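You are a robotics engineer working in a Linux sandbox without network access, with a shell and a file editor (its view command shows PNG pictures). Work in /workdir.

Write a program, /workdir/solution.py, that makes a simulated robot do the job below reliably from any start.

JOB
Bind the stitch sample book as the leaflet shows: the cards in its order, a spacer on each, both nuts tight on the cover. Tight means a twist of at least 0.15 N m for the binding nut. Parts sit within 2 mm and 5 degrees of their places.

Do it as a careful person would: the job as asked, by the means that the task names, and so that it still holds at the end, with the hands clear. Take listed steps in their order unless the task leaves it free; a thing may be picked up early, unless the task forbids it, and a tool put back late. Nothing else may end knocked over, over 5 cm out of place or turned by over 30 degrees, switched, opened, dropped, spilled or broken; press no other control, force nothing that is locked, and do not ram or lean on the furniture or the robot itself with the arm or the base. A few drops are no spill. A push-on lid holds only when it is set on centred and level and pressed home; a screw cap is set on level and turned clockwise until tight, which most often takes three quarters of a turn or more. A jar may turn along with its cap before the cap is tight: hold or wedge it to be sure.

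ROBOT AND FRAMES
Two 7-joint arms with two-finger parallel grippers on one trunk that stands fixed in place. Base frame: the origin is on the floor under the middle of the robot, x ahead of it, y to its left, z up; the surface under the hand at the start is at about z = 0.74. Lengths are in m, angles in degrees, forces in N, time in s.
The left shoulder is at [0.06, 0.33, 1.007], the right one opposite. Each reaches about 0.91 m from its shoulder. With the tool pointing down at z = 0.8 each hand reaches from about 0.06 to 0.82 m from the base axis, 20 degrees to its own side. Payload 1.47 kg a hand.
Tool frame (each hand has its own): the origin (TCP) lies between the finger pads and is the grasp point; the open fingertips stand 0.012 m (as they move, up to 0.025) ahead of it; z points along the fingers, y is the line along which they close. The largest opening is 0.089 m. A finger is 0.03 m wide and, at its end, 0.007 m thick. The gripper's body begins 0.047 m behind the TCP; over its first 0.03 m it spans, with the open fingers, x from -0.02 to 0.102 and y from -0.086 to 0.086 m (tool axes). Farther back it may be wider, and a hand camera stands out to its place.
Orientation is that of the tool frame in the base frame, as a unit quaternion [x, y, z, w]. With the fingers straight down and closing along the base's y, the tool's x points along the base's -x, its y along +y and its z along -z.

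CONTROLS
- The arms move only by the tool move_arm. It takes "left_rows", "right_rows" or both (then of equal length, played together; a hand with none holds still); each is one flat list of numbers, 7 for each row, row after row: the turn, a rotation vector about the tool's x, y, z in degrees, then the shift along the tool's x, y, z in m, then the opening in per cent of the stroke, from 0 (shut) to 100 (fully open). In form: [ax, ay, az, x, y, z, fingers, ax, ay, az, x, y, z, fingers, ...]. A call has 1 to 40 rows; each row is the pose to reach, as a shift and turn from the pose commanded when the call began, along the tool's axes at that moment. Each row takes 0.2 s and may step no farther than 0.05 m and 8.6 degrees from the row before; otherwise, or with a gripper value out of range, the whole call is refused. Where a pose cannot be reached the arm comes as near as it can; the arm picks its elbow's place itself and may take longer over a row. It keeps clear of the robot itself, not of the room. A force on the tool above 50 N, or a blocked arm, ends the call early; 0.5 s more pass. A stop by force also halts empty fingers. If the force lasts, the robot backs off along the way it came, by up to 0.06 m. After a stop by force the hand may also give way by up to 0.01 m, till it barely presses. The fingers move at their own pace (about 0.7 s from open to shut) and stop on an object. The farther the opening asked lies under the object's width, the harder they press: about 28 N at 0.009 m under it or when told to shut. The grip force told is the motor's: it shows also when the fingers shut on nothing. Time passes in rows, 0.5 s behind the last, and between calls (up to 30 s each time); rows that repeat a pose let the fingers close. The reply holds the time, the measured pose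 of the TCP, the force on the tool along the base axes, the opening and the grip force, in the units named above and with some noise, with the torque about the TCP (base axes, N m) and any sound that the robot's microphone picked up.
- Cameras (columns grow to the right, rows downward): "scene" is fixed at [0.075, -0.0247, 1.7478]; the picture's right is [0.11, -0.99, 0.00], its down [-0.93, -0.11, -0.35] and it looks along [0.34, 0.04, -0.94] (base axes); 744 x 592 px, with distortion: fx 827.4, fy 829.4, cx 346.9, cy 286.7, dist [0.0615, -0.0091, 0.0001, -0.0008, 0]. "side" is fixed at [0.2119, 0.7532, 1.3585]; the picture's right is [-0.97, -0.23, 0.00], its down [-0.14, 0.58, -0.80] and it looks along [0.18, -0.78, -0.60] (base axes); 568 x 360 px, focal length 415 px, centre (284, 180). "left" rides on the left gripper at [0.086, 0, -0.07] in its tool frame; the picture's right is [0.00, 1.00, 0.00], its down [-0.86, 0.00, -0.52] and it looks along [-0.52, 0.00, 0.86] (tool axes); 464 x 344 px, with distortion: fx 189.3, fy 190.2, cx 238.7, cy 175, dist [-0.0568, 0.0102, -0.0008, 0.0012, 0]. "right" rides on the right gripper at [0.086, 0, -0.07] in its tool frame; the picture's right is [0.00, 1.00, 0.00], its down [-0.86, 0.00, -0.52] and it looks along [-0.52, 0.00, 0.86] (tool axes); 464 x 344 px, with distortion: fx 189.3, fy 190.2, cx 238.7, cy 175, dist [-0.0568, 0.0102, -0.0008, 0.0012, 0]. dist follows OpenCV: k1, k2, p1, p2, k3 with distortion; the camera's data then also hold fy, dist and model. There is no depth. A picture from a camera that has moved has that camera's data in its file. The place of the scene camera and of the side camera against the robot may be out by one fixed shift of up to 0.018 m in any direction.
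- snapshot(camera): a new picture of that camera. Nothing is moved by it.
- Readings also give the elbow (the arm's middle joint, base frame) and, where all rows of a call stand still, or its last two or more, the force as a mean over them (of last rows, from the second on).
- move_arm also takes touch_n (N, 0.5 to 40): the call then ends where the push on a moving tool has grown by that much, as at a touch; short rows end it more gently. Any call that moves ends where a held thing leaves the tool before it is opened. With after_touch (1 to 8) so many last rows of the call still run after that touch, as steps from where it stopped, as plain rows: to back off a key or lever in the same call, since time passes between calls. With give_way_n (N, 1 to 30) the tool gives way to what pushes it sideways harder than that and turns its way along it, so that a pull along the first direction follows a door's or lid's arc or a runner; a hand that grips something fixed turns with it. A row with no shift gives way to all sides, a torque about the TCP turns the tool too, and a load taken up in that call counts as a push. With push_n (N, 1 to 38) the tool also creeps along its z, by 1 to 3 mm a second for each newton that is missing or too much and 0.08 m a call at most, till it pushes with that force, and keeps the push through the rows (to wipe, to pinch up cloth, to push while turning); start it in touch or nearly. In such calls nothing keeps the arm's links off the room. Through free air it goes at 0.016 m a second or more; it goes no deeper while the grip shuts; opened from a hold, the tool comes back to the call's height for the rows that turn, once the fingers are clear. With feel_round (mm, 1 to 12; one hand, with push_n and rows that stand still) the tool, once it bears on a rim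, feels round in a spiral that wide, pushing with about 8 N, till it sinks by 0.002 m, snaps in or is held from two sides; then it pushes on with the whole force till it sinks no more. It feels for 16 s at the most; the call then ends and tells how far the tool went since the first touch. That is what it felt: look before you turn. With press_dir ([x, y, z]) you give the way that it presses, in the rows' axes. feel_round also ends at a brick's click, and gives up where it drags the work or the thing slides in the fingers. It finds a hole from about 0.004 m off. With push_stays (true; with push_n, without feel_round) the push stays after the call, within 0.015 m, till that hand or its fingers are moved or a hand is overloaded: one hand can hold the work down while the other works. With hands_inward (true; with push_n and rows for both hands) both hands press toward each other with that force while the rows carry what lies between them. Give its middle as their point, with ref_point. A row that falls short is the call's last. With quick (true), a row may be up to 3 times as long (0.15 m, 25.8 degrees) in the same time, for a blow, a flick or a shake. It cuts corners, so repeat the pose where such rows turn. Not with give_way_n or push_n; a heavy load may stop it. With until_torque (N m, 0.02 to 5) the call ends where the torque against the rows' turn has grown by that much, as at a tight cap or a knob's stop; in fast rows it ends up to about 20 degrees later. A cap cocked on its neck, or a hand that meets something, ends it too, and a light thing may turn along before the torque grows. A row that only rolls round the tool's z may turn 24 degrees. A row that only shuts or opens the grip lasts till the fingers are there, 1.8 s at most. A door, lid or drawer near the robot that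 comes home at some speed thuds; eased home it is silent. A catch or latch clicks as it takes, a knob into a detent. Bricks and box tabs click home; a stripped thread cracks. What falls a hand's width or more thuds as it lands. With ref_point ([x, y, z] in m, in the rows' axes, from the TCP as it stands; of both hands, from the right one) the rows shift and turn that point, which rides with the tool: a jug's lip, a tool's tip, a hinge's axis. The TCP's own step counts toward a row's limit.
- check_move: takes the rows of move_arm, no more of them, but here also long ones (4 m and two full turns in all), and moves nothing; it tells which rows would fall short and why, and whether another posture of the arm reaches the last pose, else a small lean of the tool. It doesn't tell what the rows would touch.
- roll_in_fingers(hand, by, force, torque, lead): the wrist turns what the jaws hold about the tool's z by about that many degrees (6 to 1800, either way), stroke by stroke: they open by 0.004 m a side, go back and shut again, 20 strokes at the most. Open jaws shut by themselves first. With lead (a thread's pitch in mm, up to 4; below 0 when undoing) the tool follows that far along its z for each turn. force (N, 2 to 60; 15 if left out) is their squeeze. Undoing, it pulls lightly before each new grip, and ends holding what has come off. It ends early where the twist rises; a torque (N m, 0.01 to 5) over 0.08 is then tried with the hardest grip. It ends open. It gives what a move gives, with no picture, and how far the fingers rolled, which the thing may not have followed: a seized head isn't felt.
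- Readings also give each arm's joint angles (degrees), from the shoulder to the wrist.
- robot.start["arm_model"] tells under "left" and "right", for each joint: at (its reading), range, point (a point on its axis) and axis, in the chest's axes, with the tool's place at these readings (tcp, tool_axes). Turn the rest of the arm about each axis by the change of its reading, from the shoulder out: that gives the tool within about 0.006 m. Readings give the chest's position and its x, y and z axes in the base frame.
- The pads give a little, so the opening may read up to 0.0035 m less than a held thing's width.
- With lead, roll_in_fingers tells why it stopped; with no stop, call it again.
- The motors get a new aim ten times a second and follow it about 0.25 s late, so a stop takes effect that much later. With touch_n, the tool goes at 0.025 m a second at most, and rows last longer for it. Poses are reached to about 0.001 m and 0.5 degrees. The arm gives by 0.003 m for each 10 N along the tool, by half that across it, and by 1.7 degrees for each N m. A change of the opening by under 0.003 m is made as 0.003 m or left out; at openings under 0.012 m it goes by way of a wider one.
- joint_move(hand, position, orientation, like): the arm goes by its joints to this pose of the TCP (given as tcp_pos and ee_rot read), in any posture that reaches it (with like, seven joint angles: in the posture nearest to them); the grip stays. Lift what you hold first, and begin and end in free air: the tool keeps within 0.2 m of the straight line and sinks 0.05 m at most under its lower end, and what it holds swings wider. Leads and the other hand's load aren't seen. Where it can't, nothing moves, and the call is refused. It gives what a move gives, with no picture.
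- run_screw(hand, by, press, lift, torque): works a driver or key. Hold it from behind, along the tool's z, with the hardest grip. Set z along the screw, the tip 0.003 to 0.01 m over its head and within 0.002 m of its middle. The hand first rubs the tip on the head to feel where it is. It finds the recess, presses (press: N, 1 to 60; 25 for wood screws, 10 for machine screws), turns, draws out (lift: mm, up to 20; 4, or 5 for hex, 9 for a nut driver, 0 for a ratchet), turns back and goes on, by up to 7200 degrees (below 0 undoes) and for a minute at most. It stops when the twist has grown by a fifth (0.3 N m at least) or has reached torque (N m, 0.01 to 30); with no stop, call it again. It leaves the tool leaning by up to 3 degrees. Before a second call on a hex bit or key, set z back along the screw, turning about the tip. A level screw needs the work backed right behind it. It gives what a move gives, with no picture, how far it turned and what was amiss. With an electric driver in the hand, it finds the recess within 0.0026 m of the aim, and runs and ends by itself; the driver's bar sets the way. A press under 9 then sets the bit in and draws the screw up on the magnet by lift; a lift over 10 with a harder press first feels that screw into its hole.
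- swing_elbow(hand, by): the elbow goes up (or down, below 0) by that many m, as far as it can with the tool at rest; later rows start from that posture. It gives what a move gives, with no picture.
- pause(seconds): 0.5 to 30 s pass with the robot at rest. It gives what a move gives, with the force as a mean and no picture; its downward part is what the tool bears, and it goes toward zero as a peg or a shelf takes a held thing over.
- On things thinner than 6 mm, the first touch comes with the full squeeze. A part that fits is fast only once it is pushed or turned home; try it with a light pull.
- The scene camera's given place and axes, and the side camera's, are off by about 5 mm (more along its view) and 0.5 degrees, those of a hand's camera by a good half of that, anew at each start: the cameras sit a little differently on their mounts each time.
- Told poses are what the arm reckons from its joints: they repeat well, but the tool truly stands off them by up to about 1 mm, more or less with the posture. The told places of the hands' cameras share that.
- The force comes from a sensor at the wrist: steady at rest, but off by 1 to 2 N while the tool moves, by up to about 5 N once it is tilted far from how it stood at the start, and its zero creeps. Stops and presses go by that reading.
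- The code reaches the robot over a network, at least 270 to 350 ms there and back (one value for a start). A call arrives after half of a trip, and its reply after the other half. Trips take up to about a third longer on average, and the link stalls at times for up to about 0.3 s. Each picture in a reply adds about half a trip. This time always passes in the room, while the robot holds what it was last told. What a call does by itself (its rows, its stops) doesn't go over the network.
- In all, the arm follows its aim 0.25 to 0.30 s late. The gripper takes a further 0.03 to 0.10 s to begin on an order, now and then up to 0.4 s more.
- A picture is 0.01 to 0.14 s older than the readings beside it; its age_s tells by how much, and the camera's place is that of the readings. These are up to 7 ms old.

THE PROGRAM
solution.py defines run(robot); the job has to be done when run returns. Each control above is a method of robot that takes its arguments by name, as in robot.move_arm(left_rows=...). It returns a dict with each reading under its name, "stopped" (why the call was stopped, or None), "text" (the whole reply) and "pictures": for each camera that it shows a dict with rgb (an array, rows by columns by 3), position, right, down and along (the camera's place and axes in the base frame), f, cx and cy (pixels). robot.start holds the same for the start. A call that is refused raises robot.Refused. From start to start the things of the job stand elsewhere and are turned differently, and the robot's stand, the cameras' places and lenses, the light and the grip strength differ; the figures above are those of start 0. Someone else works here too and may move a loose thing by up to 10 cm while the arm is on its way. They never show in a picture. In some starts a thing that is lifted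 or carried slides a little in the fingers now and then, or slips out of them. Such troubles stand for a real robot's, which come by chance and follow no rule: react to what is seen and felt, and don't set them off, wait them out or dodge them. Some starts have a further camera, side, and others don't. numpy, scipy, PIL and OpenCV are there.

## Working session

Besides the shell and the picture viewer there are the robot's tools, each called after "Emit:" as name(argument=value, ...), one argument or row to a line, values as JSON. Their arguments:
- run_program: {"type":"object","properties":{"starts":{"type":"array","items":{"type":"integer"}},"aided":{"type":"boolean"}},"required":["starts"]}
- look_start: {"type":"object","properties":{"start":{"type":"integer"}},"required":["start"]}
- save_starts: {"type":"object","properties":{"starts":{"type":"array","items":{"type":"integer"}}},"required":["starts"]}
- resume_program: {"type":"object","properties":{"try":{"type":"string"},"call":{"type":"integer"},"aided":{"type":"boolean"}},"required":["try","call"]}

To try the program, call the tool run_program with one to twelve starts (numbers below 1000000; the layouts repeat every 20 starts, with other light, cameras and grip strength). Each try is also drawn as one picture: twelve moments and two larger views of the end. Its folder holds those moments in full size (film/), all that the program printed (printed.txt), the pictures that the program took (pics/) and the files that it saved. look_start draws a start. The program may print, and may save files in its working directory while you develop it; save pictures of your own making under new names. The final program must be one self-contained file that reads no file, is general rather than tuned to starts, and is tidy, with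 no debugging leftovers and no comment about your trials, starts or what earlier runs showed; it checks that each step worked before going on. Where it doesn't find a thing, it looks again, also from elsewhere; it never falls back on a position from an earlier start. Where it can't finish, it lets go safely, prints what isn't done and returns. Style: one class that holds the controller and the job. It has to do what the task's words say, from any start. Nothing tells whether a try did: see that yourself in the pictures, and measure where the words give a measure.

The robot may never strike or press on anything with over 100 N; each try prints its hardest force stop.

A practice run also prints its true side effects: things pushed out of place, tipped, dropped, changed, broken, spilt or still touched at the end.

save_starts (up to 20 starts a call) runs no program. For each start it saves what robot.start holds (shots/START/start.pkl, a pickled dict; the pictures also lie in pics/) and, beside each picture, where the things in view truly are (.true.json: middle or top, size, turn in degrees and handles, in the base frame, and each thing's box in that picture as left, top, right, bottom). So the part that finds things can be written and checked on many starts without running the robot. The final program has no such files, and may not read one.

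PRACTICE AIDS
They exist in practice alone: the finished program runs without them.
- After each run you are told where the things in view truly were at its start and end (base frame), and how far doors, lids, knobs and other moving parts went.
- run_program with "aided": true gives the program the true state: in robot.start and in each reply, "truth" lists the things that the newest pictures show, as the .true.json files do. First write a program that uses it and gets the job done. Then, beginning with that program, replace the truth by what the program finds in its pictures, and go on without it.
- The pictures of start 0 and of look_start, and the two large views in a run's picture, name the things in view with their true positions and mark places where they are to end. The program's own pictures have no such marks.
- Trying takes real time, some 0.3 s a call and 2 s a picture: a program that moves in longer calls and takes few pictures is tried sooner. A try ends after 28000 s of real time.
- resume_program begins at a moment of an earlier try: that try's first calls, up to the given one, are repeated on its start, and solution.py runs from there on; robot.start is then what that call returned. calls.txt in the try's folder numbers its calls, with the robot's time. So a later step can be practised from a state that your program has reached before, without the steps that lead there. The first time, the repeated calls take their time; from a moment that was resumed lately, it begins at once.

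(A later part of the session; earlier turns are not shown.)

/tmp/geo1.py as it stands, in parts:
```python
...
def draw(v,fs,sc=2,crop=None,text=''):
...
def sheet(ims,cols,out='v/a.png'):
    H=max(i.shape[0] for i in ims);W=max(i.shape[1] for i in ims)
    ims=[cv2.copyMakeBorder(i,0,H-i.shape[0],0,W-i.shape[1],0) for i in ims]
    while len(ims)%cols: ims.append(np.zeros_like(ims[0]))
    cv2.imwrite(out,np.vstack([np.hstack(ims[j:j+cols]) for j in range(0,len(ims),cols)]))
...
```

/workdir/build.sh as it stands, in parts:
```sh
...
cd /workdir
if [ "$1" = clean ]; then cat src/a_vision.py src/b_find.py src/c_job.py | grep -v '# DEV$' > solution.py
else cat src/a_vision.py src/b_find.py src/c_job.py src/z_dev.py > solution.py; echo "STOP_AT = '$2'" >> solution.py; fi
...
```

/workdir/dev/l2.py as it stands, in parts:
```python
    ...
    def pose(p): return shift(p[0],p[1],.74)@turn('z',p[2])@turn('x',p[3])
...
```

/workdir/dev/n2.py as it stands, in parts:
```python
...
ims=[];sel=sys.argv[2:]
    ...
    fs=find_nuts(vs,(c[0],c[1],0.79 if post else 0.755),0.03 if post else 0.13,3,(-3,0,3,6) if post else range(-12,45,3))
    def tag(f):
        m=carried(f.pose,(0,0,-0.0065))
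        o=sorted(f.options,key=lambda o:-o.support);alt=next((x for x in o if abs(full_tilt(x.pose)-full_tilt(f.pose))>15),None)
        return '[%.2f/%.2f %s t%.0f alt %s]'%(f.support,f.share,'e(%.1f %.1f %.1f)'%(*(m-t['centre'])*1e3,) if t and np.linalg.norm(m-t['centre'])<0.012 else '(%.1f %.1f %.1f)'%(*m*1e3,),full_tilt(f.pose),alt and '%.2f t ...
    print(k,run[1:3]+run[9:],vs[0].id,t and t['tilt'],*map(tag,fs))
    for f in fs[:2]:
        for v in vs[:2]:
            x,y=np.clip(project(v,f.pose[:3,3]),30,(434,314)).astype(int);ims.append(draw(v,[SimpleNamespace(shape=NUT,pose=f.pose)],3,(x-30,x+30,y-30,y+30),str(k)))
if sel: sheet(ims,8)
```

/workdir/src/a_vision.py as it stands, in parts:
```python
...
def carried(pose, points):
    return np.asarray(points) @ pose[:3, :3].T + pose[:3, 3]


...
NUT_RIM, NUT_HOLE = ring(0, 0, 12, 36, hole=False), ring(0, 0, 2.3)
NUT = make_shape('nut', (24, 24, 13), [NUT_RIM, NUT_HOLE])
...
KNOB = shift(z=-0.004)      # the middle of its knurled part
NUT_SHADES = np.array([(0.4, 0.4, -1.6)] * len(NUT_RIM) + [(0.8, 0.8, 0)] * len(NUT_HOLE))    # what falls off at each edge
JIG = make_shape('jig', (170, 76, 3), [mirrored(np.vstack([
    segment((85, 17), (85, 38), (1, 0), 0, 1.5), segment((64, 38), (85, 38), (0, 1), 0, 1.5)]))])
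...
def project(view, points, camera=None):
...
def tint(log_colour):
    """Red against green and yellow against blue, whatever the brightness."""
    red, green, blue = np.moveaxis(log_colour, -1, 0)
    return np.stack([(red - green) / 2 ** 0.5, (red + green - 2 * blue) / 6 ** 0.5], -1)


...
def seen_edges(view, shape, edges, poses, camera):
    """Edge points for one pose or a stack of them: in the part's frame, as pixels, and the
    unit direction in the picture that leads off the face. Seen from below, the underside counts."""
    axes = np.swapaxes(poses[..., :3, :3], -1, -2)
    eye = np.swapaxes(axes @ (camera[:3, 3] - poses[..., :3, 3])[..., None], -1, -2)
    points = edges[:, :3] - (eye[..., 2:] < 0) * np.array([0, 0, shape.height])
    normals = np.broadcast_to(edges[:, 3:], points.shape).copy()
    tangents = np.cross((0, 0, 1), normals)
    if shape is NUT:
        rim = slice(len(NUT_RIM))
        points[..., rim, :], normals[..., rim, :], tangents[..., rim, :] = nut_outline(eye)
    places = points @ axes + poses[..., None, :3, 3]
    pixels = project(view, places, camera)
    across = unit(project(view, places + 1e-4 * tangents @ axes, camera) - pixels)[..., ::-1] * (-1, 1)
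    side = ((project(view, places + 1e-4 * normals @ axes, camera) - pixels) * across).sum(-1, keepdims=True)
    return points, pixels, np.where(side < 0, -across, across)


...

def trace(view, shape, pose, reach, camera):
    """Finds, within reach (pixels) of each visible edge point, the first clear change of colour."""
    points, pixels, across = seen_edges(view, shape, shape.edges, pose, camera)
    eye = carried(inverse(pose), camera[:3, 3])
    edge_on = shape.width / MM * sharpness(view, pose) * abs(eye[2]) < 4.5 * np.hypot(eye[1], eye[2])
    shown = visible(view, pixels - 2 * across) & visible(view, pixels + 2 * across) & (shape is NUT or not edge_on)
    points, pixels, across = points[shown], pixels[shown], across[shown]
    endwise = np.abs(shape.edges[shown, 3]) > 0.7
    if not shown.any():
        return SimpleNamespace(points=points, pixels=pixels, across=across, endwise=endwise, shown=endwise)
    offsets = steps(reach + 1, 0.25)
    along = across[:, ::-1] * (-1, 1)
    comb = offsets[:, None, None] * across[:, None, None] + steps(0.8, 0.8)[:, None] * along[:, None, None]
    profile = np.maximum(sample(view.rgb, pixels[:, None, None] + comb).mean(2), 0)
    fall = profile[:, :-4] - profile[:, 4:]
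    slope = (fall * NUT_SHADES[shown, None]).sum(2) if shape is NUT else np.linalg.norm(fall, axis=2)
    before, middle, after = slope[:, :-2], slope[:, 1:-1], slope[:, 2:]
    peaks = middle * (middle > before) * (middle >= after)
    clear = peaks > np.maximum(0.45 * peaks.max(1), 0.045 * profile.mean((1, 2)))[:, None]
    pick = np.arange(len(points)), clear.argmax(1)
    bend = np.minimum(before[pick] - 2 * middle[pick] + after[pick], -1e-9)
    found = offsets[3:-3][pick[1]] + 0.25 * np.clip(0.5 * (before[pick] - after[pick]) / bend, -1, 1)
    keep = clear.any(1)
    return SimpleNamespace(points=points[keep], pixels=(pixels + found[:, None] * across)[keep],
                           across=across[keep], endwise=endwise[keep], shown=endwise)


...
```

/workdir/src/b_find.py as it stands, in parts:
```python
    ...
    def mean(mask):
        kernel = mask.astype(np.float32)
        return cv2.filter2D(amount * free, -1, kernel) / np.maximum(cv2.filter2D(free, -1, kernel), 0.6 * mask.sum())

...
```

```bash
cd /workdir; (timeout 500 python3 dev/n2.py 0 > /tmp/n0.txt 2>&1 &) ; timeout 500 python3 dev/n2.py 1 > /tmp/n1.txt 2>&1; sleep 8; cat /tmp/n0.txt /tmp/n1.txt | sort -n | cut -c1-210
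```

```text
0 121 34 0 [0.74/0.99 e(0.5 1.0 2.6) t1 alt 0.60 t18] [0.55/0.37 (533.0 -251.1 760.1) t44 alt 0.36 t78] [0.41/0.54 (566.6 -265.3 754.8) t92 alt 0.39 t175]
1 121 37 0 [0.83/1.00 e(0.3 1.4 2.5) t2 alt 0.70 t168] [0.51/0.33 (564.8 -274.8 740.0) t39 alt 0.35 t174] [0.49/0.47 (532.3 -266.3 747.3) t41 alt 0.41 t2]
2 1210 31 0 [0.81/1.01 e(-0.5 1.4 0.9) t6 alt 0.71 t173] [0.40/0.54 (568.1 -213.6 754.2) t91 alt 0.34 t171] [0.36/0.35 (531.5 -208.0 749.7) t42 alt 0.31 t2]
3 1210 34 0 [0.82/1.00 e(-0.8 1.6 1.2) t5 alt 0.63 t171] [0.34/0.31 (565.5 -227.8 743.1) t91 alt 0.29 t40]
4 1212 23 0 [0.79/1.01 e(-1.0 3.1 1.6) t15 alt 0.63 t173] [0.36/0.50 (582.4 -201.5 758.9) t44 alt 0.29 t2] [0.32/0.66 (613.5 -209.8 760.7) t176 alt 0.32 t92] [0.30/0.41 (618.2 -243.3 763.1) t89 alt 0.22 t40]
5 1212 26 0 [0.70/1.00 e(-1.1 3.0 2.2) t8 alt 0.65 t173] [0.44/0.52 (599.3 -211.9 748.1) t46 alt 0.23 t176] [0.37/0.24 (578.8 -211.8 749.1) t3 alt 0.35 t40]
6 1216 25 0 [0.61/0.95 e(1.3 0.0 2.4) t174 alt 0.58 t6] [0.52/0.53 (533.3 -306.9 756.2) t43 alt 0.33 t85] [0.43/0.43 (566.7 -320.3 752.3) t87 alt 0.32 t48]
7 1216 28 0 [0.58/1.01 e(1.4 -0.7 2.7) t172 alt 0.56 t7] [0.36/0.33 (565.8 -338.4 750.7) t42 alt 0.30 t20] [0.35/0.31 (562.1 -311.9 756.5) t39 alt 0.30 t177] [0.34/0.24 (528.9 -326.2 744.3) t88 alt 0.31 t1]
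8 1218 22 0 [0.82/1.00 e(-0.7 1.5 1.6) t10 alt 0.60 t173] [0.42/0.71 (631.3 -208.0 753.0) t45 alt 0.29 t83] [0.33/0.40 (669.6 -241.1 752.1) t90 alt 0.16 t1] [0.32/0.55 (661.9 -204.4 757.8) t91 alt 0.32 t44]
9 1218 25 0 [0.81/1.00 e(-1.3 -0.3 1.2) t9 alt 0.57 t174] [0.33/0.47 (661.6 -207.0 758.7) t93 alt 0.22 t42]
10 090 52 None [0.70/0.96 (336.5 -134.3 753.3) t13 alt 0.64 t170]
11 090 54 None [0.87/1.00 (483.2 -144.9 754.9) t1 alt 0.73 t167]
12 090 58 None [0.67/0.98 (543.8 -38.2 792.2) t17 alt 0.60 t172]
13 090 60 None [0.70/0.47 (604.2 234.9 752.2) t13 alt 0.55 t174]
14 090 64 None [0.70/0.91 (542.5 59.4 790.1) t2 alt 0.68 t169]
15 090 66 None [0.62/0.98 (544.2 -40.1 792.7) t170 alt 0.61 t14]
16 092 63 None [0.92/1.00 (398.8 -256.1 753.3) t7 alt 0.72 t167]
17 092 65 None [0.94/1.00 (535.3 -243.8 752.9) t6 alt 0.73 t168]
18 092 67 None [0.91/1.00 (534.6 -243.9 753.6) t5 alt 0.73 t169]
19 092 69 None [0.91/1.00 (535.1 -244.4 752.9) t2 alt 0.71 t169]
20 092 72 None [0.90/1.00 (536.3 -244.8 752.9) t0 alt 0.70 t169]
21 092 76 None [0.62/0.99 (593.9 -138.6 789.9) t15 alt 0.61 t170]
22 092 78 None [0.64/1.00 (665.7 115.8 749.5) t28 alt 0.61 t13]
23 092 81 None [0.74/1.00 (664.8 115.9 747.6) t26 alt 0.52 t91]
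24 092 83 None [0.74/0.91 (532.6 63.7 752.8) t15 alt 0.49 t171]
25 092 86 None [0.73/0.93 (531.5 64.6 752.3) t8 alt 0.57 t87]
26 092 89 None [0.72/0.96 (530.3 63.7 752.8) t7 alt 0.47 t170]
27 092 91 None [0.80/0.96 (530.2 63.1 752.4) t10 alt 0.48 t173]
28 092 94 None [0.72/0.91 (529.3 63.7 752.7) t7 alt 0.53 t173]
29 098 54 None [0.64/1.00 (323.0 -27.2 748.8) t12 alt 0.54 t177]
30 098 58 None [0.66/1.00 (591.6 -90.4 789.5) t10 alt 0.60 t172]
31 098 60 None [0.69/0.97 (631.3 107.1 752.7) t18 alt 0.50 t171]
32 098 62 None [0.71/0.96 (533.9 114.3 752.7) t8 alt 0.55 t171]
33 098 66 None [0.69/1.00 (592.8 9.8 790.6) t171 alt 0.69 t3]
34 098 68 None [0.62/1.00 (592.1 -90.9 788.9) t14 alt 0.57 t172]
35 121 32 0 [0.82/1.00 e(-0.2 0.9 0.8) t3 alt 0.80 t169] [0.40/0.44 (563.1 -285.8 758.1) t87 alt 0.38 t176] [0.35/0.34 (549.2 -262.7 797.7) t92 alt 0.27 t1]
36 121 54 0
37 121 56 0 [0.42/0.70 e(2.5 1.0 -2.5) t19 alt 0.41 t87] [0.39/0.40 (505.0 -167.7 765.7) t88 alt 0.31 t42] [0.32/0.52 (534.1 -137.8 779.7) t87 alt 0.22 t21]
38 121 59 0 [0.64/0.95 e(-0.5 1.3 3.5) t14 alt 0.53 t171] [0.46/0.84 (534.9 -39.9 781.9) t44 alt 0.37 t84] [0.33/0.39 (506.9 -39.1 768.6) t42 alt 0.32 t83]
39 121 61 0 [0.77/1.00 e(-1.8 -0.0 3.0) t2 alt 0.63 t18] [0.38/0.36 (537.2 -38.9 790.1) t47 alt 0.35 t93] [0.33/0.45 (508.1 -34.8 758.9) t41 alt 0.31 t88] [0.32/0.54 (535.0 -80.3 778.5) t41 alt 0.29 t91]
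40 121 63 0 [0.76/1.00 e(2.0 0.2 -0.4) t170 alt 0.75 t4] [0.35/0.23 (521.3 -63.3 745.3) t46 alt 0.29 t4] [0.35/0.27 (499.6 -49.9 740.8) t38 alt 0.24 t93]
41 121 65 0 [0.88/1.00 e(-2.4 0.5 3.5) t5 alt 0.67 t174] [0.50/0.48 (504.3 -45.4 747.1) t41 alt 0.41 t97] [0.39/0.28 (524.5 -67.1 743.8) t43 alt 0.29 t82]
42 121 67 0 [0.75/1.00 e(0.1 0.5 2.7) t169 alt 0.72 t11] [0.36/0.29 (499.6 -46.7 741.2) t41 alt 0.31 t178] [0.36/0.25 (528.6 -56.6 761.1) t91 alt 0.29 t41]
43 124 19 0 [0.74/1.00 e(-1.7 1.4 2.3) t7 alt 0.65 t171]
44 124 21 0 [0.78/1.00 e(-0.7 0.9 2.6) t6 alt 0.69 t173]
45 124 23 0 [0.72/1.00 e(-1.1 0.8 0.9) t4 alt 0.68 t170]
46 126 20 0 [0.63/0.86 e(-1.1 4.5 -1.0) t13 alt 0.62 t171] [0.47/0.58 (564.9 -486.1 752.9) t37 alt 0.47 t89] [0.39/0.36 (567.9 -359.6 747.8) t86 alt 0.31 t174]
47 126 22 0 [0.85/1.00 e(-1.0 2.3 1.9) t1 alt 0.71 t168] [0.64/1.00 (612.6 -165.9 750.3) t43 alt 0.46 t93] [0.63/0.35 (562.7 -368.3 744.2) t45 alt 0.53 t89]
48 127 20 0 [0.47/0.61 (638.4 -310.6 795.2) t44 alt 0.34 t172] [0.39/0.32 (606.4 -394.9 778.6) t90 alt 0.31 t41] [0.37/0.35 (643.3 -370.1 791.4) t18 alt 0.25 t2]
49 127 22 0 [0.69/1.00 e(0.2 0.9 -0.5) t7 alt 0.60 t173]
50 127 24 0 [0.90/1.01 e(-0.2 0.3 1.0) t3 alt 0.57 t178]
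51 127 26 0 [0.78/0.99 e(0.8 -0.7 1.3) t9 alt 0.51 t172]
52 1210 27 0 [0.43/0.20 (563.6 -217.5 759.4) t46 alt 0.38 t93] [0.38/0.50 (586.5 -288.9 798.1) t51 alt 0.28 t174] [0.36/0.22 (553.9 -344.2 778.8) t92 alt 0.16 t3]
53 1210 29 0 [0.88/1.00 e(-0.6 1.4 0.3) t6 alt 0.73 t170] [0.33/0.58 (569.4 -211.8 754.1) t88 alt 0.31 t19] [0.33/0.50 (531.4 -217.9 741.8) t47 alt 0.28 t89]
54 1212 19 0 [0.74/1.00 e(-0.9 2.2 4.0) t173 alt 0.59 t9] [0.39/0.31 (615.6 -320.9 768.9) t178 alt 0.34 t2] [0.38/0.64 (616.6 -209.2 746.1) t85 alt 0.25 t176]
55 1212 21 0 [0.87/1.00 e(-1.1 1.2 -0.0) t6 alt 0.79 t170] [0.42/0.55 (578.7 -211.8 745.4) t39 alt 0.32 t91] [0.33/0.66 (614.5 -208.5 753.5) t81 alt 0.31 t42]
56 1216 19 0
57 1216 21 0
58 1216 23 0 [0.69/1.01 e(0.8 -0.4 2.8) t171 alt 0.64 t7] [0.58/0.21 (582.2 -321.8 743.1) t91 alt 0.30 t42] [0.51/0.38 (523.2 -301.2 764.9) t39 alt 0.44 t88]
59 1218 20 0 [0.82/1.00 e(0.6 0.7 2.2) t6 alt 0.73 t169] [0.51/0.61 (634.0 -217.0 741.3) t49 alt 0.39 t179] [0.35/0.68 (663.7 -212.7 748.1) t46 alt 0.29 t91] [0.34/0.36 (671.2 -298.9 761.9) t89 alt 0.31 t40]
```

```bash
cd /workdir; cat > /tmp/p.py <<'E'
import re
s=open('dev/n2.py').read()
s=s.replace("for f in fs[:2]:","for f in fs[:1]:").replace("x,y=np.clip(project(v,f.pose[:3,3]),30,(434,314)).astype(int);ims.append(draw(v,[SimpleNamespace(shape=NUT,pose=f.pose)],3,(x-30,x+30,y-30,y+30),str(k)))","x,y=np.clip(project(v,carried(f.pose,(0,0,-.005))),26,(438,318)).astype(int);ims.append(draw(v,[SimpleNamespace(shape=NUT,pose=f.pose)],4,(x-26,x+26,y-26,y+26),str(k)))")
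s=s.replace("sheet(ims,8)","sheet(ims,6)")
open('dev/n2.py','w').write(s)
E
python3 /tmp/p.py; python3 dev/n2.py 0 4 7 10 12 13 22 23 24 31 46 54 17 | cut -c1-100
```

```text
4 1212 23 0 [0.79/1.01 e(-1.0 3.1 1.6) t15 alt 0.63 t173] [0.36/0.50 (582.4 -201.5 758.9) t44 alt 0.
7 1216 28 0 [0.58/1.01 e(1.4 -0.7 2.7) t172 alt 0.56 t7] [0.36/0.33 (565.8 -338.4 750.7) t42 alt 0.3
10 090 52 None [0.70/0.96 (336.5 -134.3 753.3) t13 alt 0.64 t170]
12 090 58 None [0.67/0.98 (543.8 -38.2 792.2) t17 alt 0.60 t172]
13 090 60 None [0.70/0.47 (604.2 234.9 752.2) t13 alt 0.55 t174]
17 092 65 None [0.94/1.00 (535.3 -243.8 752.9) t6 alt 0.73 t168]
22 092 78 None [0.64/1.00 (665.7 115.8 749.5) t28 alt 0.61 t13]
23 092 81 None [0.74/1.00 (664.8 115.9 747.6) t26 alt 0.52 t91]
24 092 83 None [0.74/0.91 (532.6 63.7 752.8) t15 alt 0.49 t171]
31 098 60 None [0.69/0.97 (631.3 107.1 752.7) t18 alt 0.50 t171]
46 126 20 0 [0.63/0.86 e(-1.1 4.5 -1.0) t13 alt 0.62 t171] [0.47/0.58 (564.9 -486.1 752.9) t37 alt 0
54 1212 19 0 [0.74/1.00 e(-0.9 2.2 4.0) t173 alt 0.59 t9] [0.39/0.31 (615.6 -320.9 768.9) t178 alt 0
```

View /workdir/v/a.png

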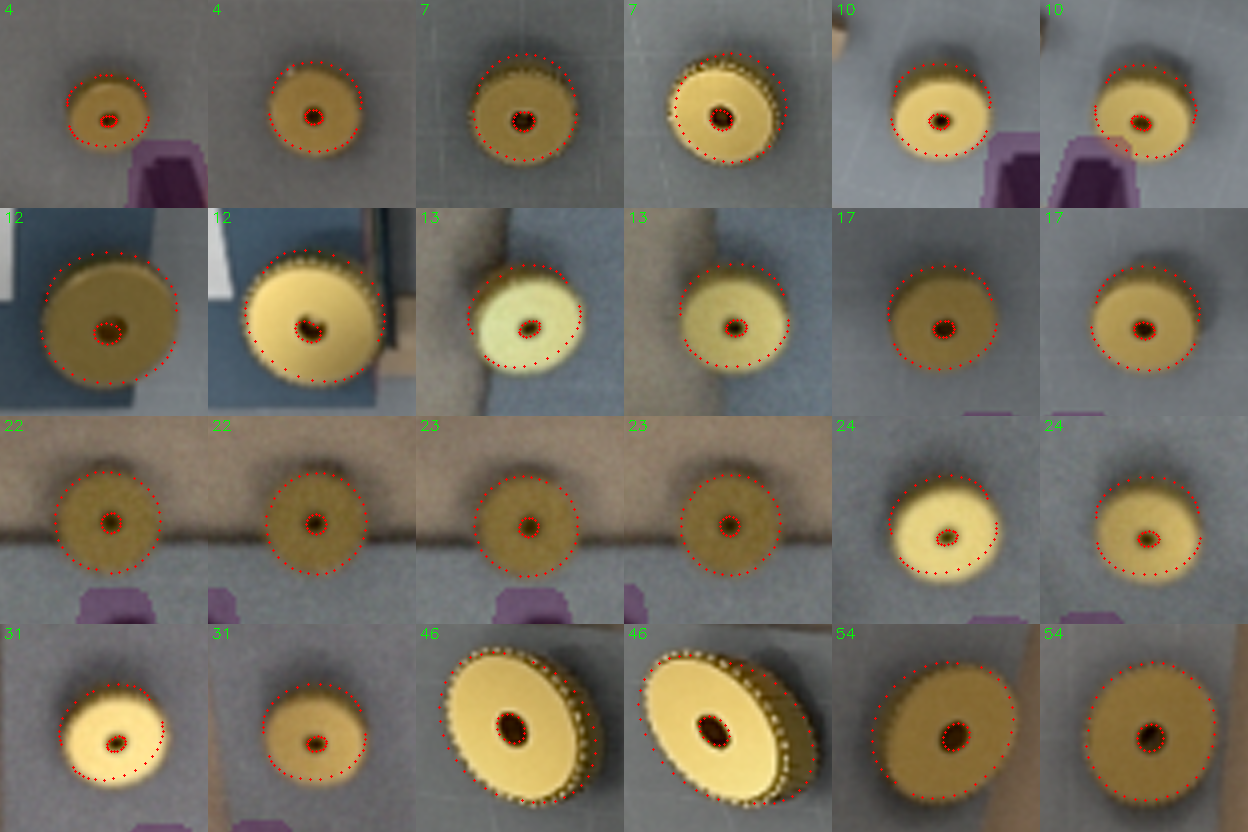

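```bash
cd /workdir; cp -r src /tmp/src_bak; cat > /tmp/p.py <<'E'
s=open('src/a_vision.py').read()
s=s.replace("""NUT_SHADES = np.array([(0.4, 0.4, -1.6)] * len(NUT_RIM) + [(0.8, 0.8, 0)] * len(NUT_HOLE))    # what falls off at each edge
""","")
s=s.replace("""    fall = profile[:, :-4] - profile[:, 4:]
    slope = (fall * NUT_SHADES[shown, None]).sum(2) if shape is NUT else np.linalg.norm(fall, axis=2)
""","""    if shape is NUT:
        shine = brass_level(profile, np.flatnonzero(shown) < len(NUT_RIM)) * profile.mean((1, 2))[:, None]
        slope = shine[:, :-4] - shine[:, 4:]
    else:
        slope = np.linalg.norm(profile[:, :-4] - profile[:, 4:], axis=2)
""")
s=s.replace("""def trace(view""","""def brass_level(profile, on_rim):
    \"\"\"What falls off along lines that lead out of a nut: yellow or glare at its rim, brightness at its hole.\"\"\"
    logs = np.log(profile + 4)
    glare = np.maximum(logs[..., 0] - logs[:, -1:, 0], 0)
    return np.where(on_rim[:, None], tint(logs)[..., 1] + 0.5 * glare, logs[..., 0])


def trace(view""")
open('src/a_vision.py','w').write(s)
E
python3 /tmp/p.py; sed -i 's/def tag(f):/fs=[f for f in fs if f.share>0.75 or f.support>0.6]\n    def tag(f):/' dev/n2.py
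(timeout 500 python3 dev/n2.py 0 > /tmp/n0.txt 2>&1 &) ; timeout 500 python3 dev/n2.py 1 > /tmp/n1.txt 2>&1; sleep 8; cat /tmp/n0.txt /tmp/n1.txt | sort -n | cut -c1-150
```

```text
0 121 34 0 [0.73/0.98 e(0.4 0.4 2.0) t1 alt 0.69 t17]
1 121 37 0 [0.76/1.00 e(0.4 0.9 1.6) t1 alt 0.60 t167]
2 1210 31 0 [0.80/1.01 e(0.0 0.8 1.9) t13 alt 0.66 t172]
3 1210 34 0 [0.74/1.00 e(-0.6 1.0 1.3) t4 alt 0.64 t169]
4 1212 23 0 [0.81/1.01 e(-0.8 1.6 1.7) t2 alt 0.59 t169]
5 1212 26 0 [0.79/1.00 e(-1.1 1.7 1.7) t1 alt 0.68 t167]
6 1216 25 0 [0.74/0.93 e(1.2 0.2 2.4) t1 alt 0.53 t171]
7 1216 28 0 [0.72/1.00 e(1.3 -0.2 2.1) t5 alt 0.63 t166]
8 1218 22 0 [0.69/1.00 e(-0.7 0.6 2.8) t2 alt 0.65 t18]
9 1218 25 0 [0.76/1.00 e(-1.4 0.6 2.3) t2 alt 0.71 t18]
10 090 52 None [0.65/0.94 (335.1 -134.8 752.7) t15 alt 0.54 t169]
11 090 54 None [0.67/1.00 (483.1 -145.4 754.3) t5 alt 0.58 t170]
12 090 58 None [0.57/0.99 (543.0 -39.8 791.1) t5 alt 0.54 t163]
13 090 60 None [0.76/0.38 (603.6 235.6 753.9) t3 alt 0.62 t171]
14 090 64 None [0.70/0.94 (542.4 60.2 789.8) t4 alt 0.55 t169]
15 090 66 None [0.60/0.99 (543.3 -40.5 790.7) t2 alt 0.53 t166]
16 092 63 None [0.64/1.01 (398.3 -256.9 753.3) t5 alt 0.57 t170]
17 092 65 None [0.70/1.00 (535.3 -244.0 753.0) t8 alt 0.52 t171]
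18 092 67 None [0.64/1.00 (534.7 -245.5 751.6) t5 alt 0.62 t171]
19 092 69 None [0.67/1.00 (535.0 -244.9 752.6) t5 alt 0.61 t171]
20 092 72 None [0.71/1.00 (536.2 -244.4 753.7) t4 alt 0.52 t171]
21 092 76 None [0.69/0.99 (592.7 -138.8 794.8) t168 alt 0.61 t4]
22 092 78 None [0.46/1.00 (664.5 115.6 746.7) t22 alt 0.39 t92]
23 092 81 None [0.59/1.00 (665.5 114.7 747.1) t22 alt 0.46 t163]
24 092 83 None [0.70/0.81 (531.8 65.2 753.8) t2 alt 0.59 t169]
25 092 86 None [0.65/0.83 (531.4 65.5 753.6) t3 alt 0.63 t19]
26 092 89 None [0.72/0.93 (530.4 64.8 753.7) t2 alt 0.65 t169]
27 092 91 None [0.69/0.88 (530.0 64.2 753.8) t2 alt 0.63 t19]
28 092 94 None [0.70/0.81 (529.3 64.8 753.5) t2 alt 0.60 t20]
29 098 54 None [0.74/1.00 (323.0 -25.8 749.9) t2 alt 0.66 t170]
30 098 58 None [0.71/1.00 (590.9 -89.5 790.4) t10 alt 0.56 t166]
31 098 60 None [0.66/0.97 (630.5 108.3 753.6) t10 alt 0.59 t169]
32 098 62 None [0.77/0.96 (533.7 115.6 753.5) t2 alt 0.65 t169]
33 098 66 None [0.62/1.00 (591.1 9.1 790.8) t17 alt 0.49 t167]
34 098 68 None [0.63/1.00 (590.9 -90.9 791.3) t13 alt 0.53 t174]
35 121 32 0 [0.86/1.00 e(0.7 -0.6 -0.9) t1 alt 0.71 t167]
36 121 54 0
37 121 56 0
38 121 59 0 [0.79/1.00 e(-1.3 0.2 2.8) t4 alt 0.55 t169] [0.34/0.76 (536.0 -40.0 781.2) t43 alt 0.32 t177]
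39 121 61 0 [0.81/1.01 e(0.4 0.6 0.8) t4 alt 0.65 t176]
40 121 63 0 [0.95/1.00 e(0.1 0.4 0.5) t2 alt 0.80 t168]
41 121 65 0 [0.93/1.00 e(-1.6 0.4 2.4) t4 alt 0.66 t176]
42 121 67 0 [0.89/1.00 e(1.4 0.3 -2.1) t1 alt 0.82 t167]
43 124 19 0 [0.76/1.00 e(-0.8 1.3 2.9) t3 alt 0.54 t167]
44 124 21 0 [0.75/1.00 e(-0.7 1.2 5.8) t169 alt 0.72 t6]
45 124 23 0 [0.77/1.00 e(-0.2 0.7 0.8) t2 alt 0.63 t169]
46 126 20 0 [0.79/1.00 e(-0.5 2.4 0.4) t3 alt 0.61 t165] [0.31/0.77 (563.9 -354.2 751.1) t89 alt 0.22 t43]
47 126 22 0 [0.83/1.00 (612.9 -165.9 749.7) t44 alt 0.52 t91] [0.83/1.00 e(-0.8 1.9 1.1) t1 alt 0.68 t169]
48 127 20 0
49 127 22 0 [0.73/1.00 e(0.6 1.2 1.7) t4 alt 0.62 t169]
50 127 24 0 [0.62/1.01 e(-0.5 1.3 0.6) t5 alt 0.44 t177]
51 127 26 0 [0.72/1.00 e(0.4 0.4 2.2) t2 alt 0.63 t23]
52 1210 27 0
53 1210 29 0 [0.72/1.00 e(-0.3 0.7 0.5) t3 alt 0.61 t169] [0.31/0.77 (564.7 -209.9 752.3) t40 alt 0.30 t92]
54 1212 19 0 [0.74/1.00 e(-0.6 1.6 1.4) t1 alt 0.64 t175]
55 1212 21 0 [0.83/1.00 e(-0.7 0.6 0.5) t2 alt 0.61 t168]
56 1216 19 0
57 1216 21 0
58 1216 23 0 [0.90/1.00 e(0.4 0.1 2.5) t1 alt 0.70 t166]
59 1218 20 0 [0.73/1.00 e(0.2 0.7 2.9) t4 alt 0.61 t171]
```

```bash
cd /workdir; cat exp/e2.py | head -90; grep -h "^inspect \(card\|spacer\|front\)" runs/012*/trace.txt runs/009*/trace.txt | awk '{print}' | grep -E "\[[0-9.]+ -?[0-9.]+ 7(4|5[0-4])[0-9.]* \|" | cut -c1-200 | head -30
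```

```text
DATA = []


def experiment(robot):
    b = Binder(robot)
    rng = np.random.default_rng(int(abs(robot.start['left_tcp_pos'][0]) * 1e5) + int(robot.start['pictures']['scene']['f'] * 10))
    views = [b.view_of(camera, b.readings['pictures'][camera]) for camera in ('scene', *HANDS)]
    b.find_book(views)
    order = list(b.read_leaflet(views))
    for hand in sorted(HANDS, key=lambda hand: hand != b.hand):
        b.calibrate(hand)
    stage('ready', b)
    for k in range(rng.choice([1, 1, 3, 4])):
        b.lay(*((SPACER, None) if k % 2 else (CARD, order.pop(0))))
    for shape in (SPACER, NUT, CARD, SPACER, NUT, COVER, SPACER, CARD):
        colour = order.pop(0) if shape is CARD else None
        try:
            if not b.known(shape, colour):
                b.seek(shape, colour)
            part = b.fetch(shape, colour, (lambda hands, part: b.plan_nut(hands, part, 0.05)) if shape is NUT else b.plan_flat)
        except RuntimeError as e:
            print('EXP skip', e)
            continue
        mode = rng.choice(['carry', 'carry', 'carry', 'posts'])
        if shape is NUT:
            goal = at_height(b.over_post(b.hand, 0.05) @ shift(x=-0.086), b.travel_height() + 0.008)
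            if mode == 'posts':
                goal = at_height(b.over_post(b.hand, 0.05), b.travel_height()) @ shift(*rng.normal(0, 0.003, 2))
        else:
            on_book = shift(y=shape is SPACER and 0.02 or 0, z=POST_HEIGHT + 0.003)
            if shape is SPACER:
                on_book = min((on_book, on_book @ turn('z', 180)), key=lambda pose: abs(b.wrist_at(b.hand, b.tool_for(b.arm.book @ pose))))
            off = shift(0, -0.012, 0.016) if mode == 'carry' else shift(*rng.normal(0, 0.002, 2), 0.008)
            goal = b.within_reach(b.hand, b.tool_for(b.arm.book @ off @ on_book))
        if mode == 'carry':
            DROP.append(rng.uniform(0.02, 0.75))
            b.move(at_height(goal, b.arm.aim[2, 3]))
        else:
            b.travel(goal)
            b.release()
        place = b.arm.aim @ b.held.grip
        b.held = None
        b.arm.gap = shape.width + 0.014
        ids, hover = [], at_height(b.arm.aim, b.book[2, 3] + 0.125)
        for dx, dy in ((0.02, 0), (-0.03, 0.06), (-0.03, -0.06)):
            pose = b.within_reach(b.hand, hover @ shift(dx, dy))
            while not b.clears_leaflet(pose):
                pose = shift(x=-0.01) @ pose
            b.travel(pose)
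            b.look()
            ids.append(len(LOG) - 1)
        name = {'card': 'sample card', 'spacer': 'spacer strip', 'nut': 'binding nut', 'front cover': 'front cover'}[shape.name]
        things = [t for i in ids for t in LOG[i][2].get('truth', []) if t['name'] == name]
        old = [t['centre'] for e in LOG[:ids[0] - 1] for t in e[2].get('truth', []) if t['name'] == name]
        new = [t for t in things if not any(np.linalg.norm(np.subtract(t['centre'], o)) < 0.002 for o in old)]
        t = min(new, key=lambda t: np.linalg.norm(t['centre'][:2] - place[:2, 3]), default=None)
        near = []
        if t:
            hover = min((shift(*t['centre'][:2], b.travel_height() + 0.005) @ turn('z', (t['yaw'] if shape is not NUT else 90) + h) @ DOWN for h in (0, 180)),
                        key=lambda pose: abs(b.wrist_at(b.hand, pose)) + 500 * (not b.clears_leaflet(pose)))
            for dx, dy in ((0, 0), (-0.01, 0.045), (-0.01, -0.045)):
                pose = b.within_reach(b.hand, hover @ shift(dx, dy))
                if b.clears_leaflet(pose):
                    b.travel(pose)
                    b.look()
                    near.append(len(LOG) - 1)
        print('DROPPED', shape.name, mode, t and (t['centre'], t['yaw'], t['tilt']))
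        DATA.append(dict(shape=shape.name, colour=colour, mode=mode, place=place, far=ids, near=near, truth=t, hand=b.hand, layers=b.layers))
        pickle.dump(DATA, open('drops.pkl', 'wb'))
    b.rise()
    b.park()


def make(robot):
    return SimpleNamespace(run=lambda: experiment(robot))
inspect spacer [377.9 -90.4 759.6 | 0.05 -0.04 -0.08] ((1 [380.8 -94.5 758.7 | 0.00 0.11 -0.13] 0.1056) (0.77 [424.6 -4.9 754.1 | 0.01 0.05 151.63] 0.03697))
inspect spacer [381.5 -99.0 754.2 | -0.01 0.04 0.08] ((0.99 [380.2 -99.3 758.3 | 0.00 -0.02 0.04] 0.01752) (0.99 [379.4 66.7 756.6 | 0.12 0.20 0.24] 0.2326) (0.97 [379.7 11.1 757.3 | 0.11 0.13 0.15] 0
inspect spacer [381.5 -44.2 755.0 | 0.01 0.01 0.12] ((1 [380.1 -44.2 758.3 | -0.00 -0.06 0.01] 0.06232) (0.98 [410.3 96.4 751.7 | 6.75 -1.22 166.48] 4.683) (0.95 [379.8 66.2 757.5 | 0.11 -0.00 0.05] 0
inspect spacer [372.4 -150.3 753.2 | -0.01 0.08 -0.07] ((1 [380.9 -149.4 759.0 | -0.00 0.13 0.21] 0.1329) (1 [380.3 -39.0 758.8 | 0.11 0.32 0.31] 0.3372))
inspect card [537.2 89.8 754.1 | -0.19 -0.35 -84.82] ((0.93 [535.8 90.0 754.8 | -2.89 -3.65 -85.74] 4.233))
inspect card [535.8 90.0 754.8 | -2.89 -3.65 -85.74] ((0.96 [545.0 89.3 755.0 | -2.73 -3.90 -78.95] 4.387))
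inspect card [545.0 89.3 755.0 | -2.73 -3.90 -78.95] ((0.92 [547.3 89.9 754.9 | -2.04 -4.37 -78.80] 4.448))
inspect card [547.3 89.9 754.9 | -2.04 -4.37 -78.80] ()
inspect card [552.3 91.1 755.0 | -2.14 -4.10 -77.40] ((0.93 [555.0 91.8 754.8 | -2.39 -3.69 -76.22] 4.076))
inspect card [555.0 91.8 754.8 | -2.39 -3.69 -76.22] ((0.93 [560.9 91.7 754.5 | -8.57 6.38 -72.60] 9.981))
inspect card [547.9 194.1 754.2 | 0.08 0.32 -89.76] ((0.95 [547.2 195.1 759.6 | 0.23 -0.07 -90.07] 0.2174))
inspect card [295.6 -371.2 754.2 | 0.07 0.05 -90.06] ((1 [297.6 -373.8 758.5 | -0.00 -0.16 -90.10] 0.1411))
inspect card [396.9 292.7 754.0 | -0.02 -0.07 -89.69] ((0.95 [397.9 295.0 759.0 | -0.05 -0.17 -89.81] 0.1561))
inspect card [499.4 -376.7 754.5 | 0.02 -0.21 -90.29] ((0.95 [497.6 -373.7 760.1 | 0.29 0.07 -90.17] 0.2666))
inspect spacer [425.9 -95.2 754.8 | 0.01 0.06 -0.27] ((0.96 [431.3 -95.4 758.9 | -0.01 0.00 -0.17] 0.0137) (0.95 [431.4 14.9 758.2 | 0.09 0.18 -0.17] 0.2077))
inspect card [398.6 246.5 752.9 | -0.06 -0.15 -89.81] ((0.91 [397.0 244.6 758.9 | 1.05 -0.66 -89.95] 1.116))
inspect card [498.3 246.4 753.4 | -0.03 0.01 -89.98] ((0.98 [497.3 244.6 759.1 | 0.29 0.05 -89.91] 0.2689))
inspect spacer [425.7 -40.0 754.8 | 0.03 0.06 -0.28] ((0.93 [428.6 -40.0 756.9 | -0.02 1.58 0.08] 1.579))
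```

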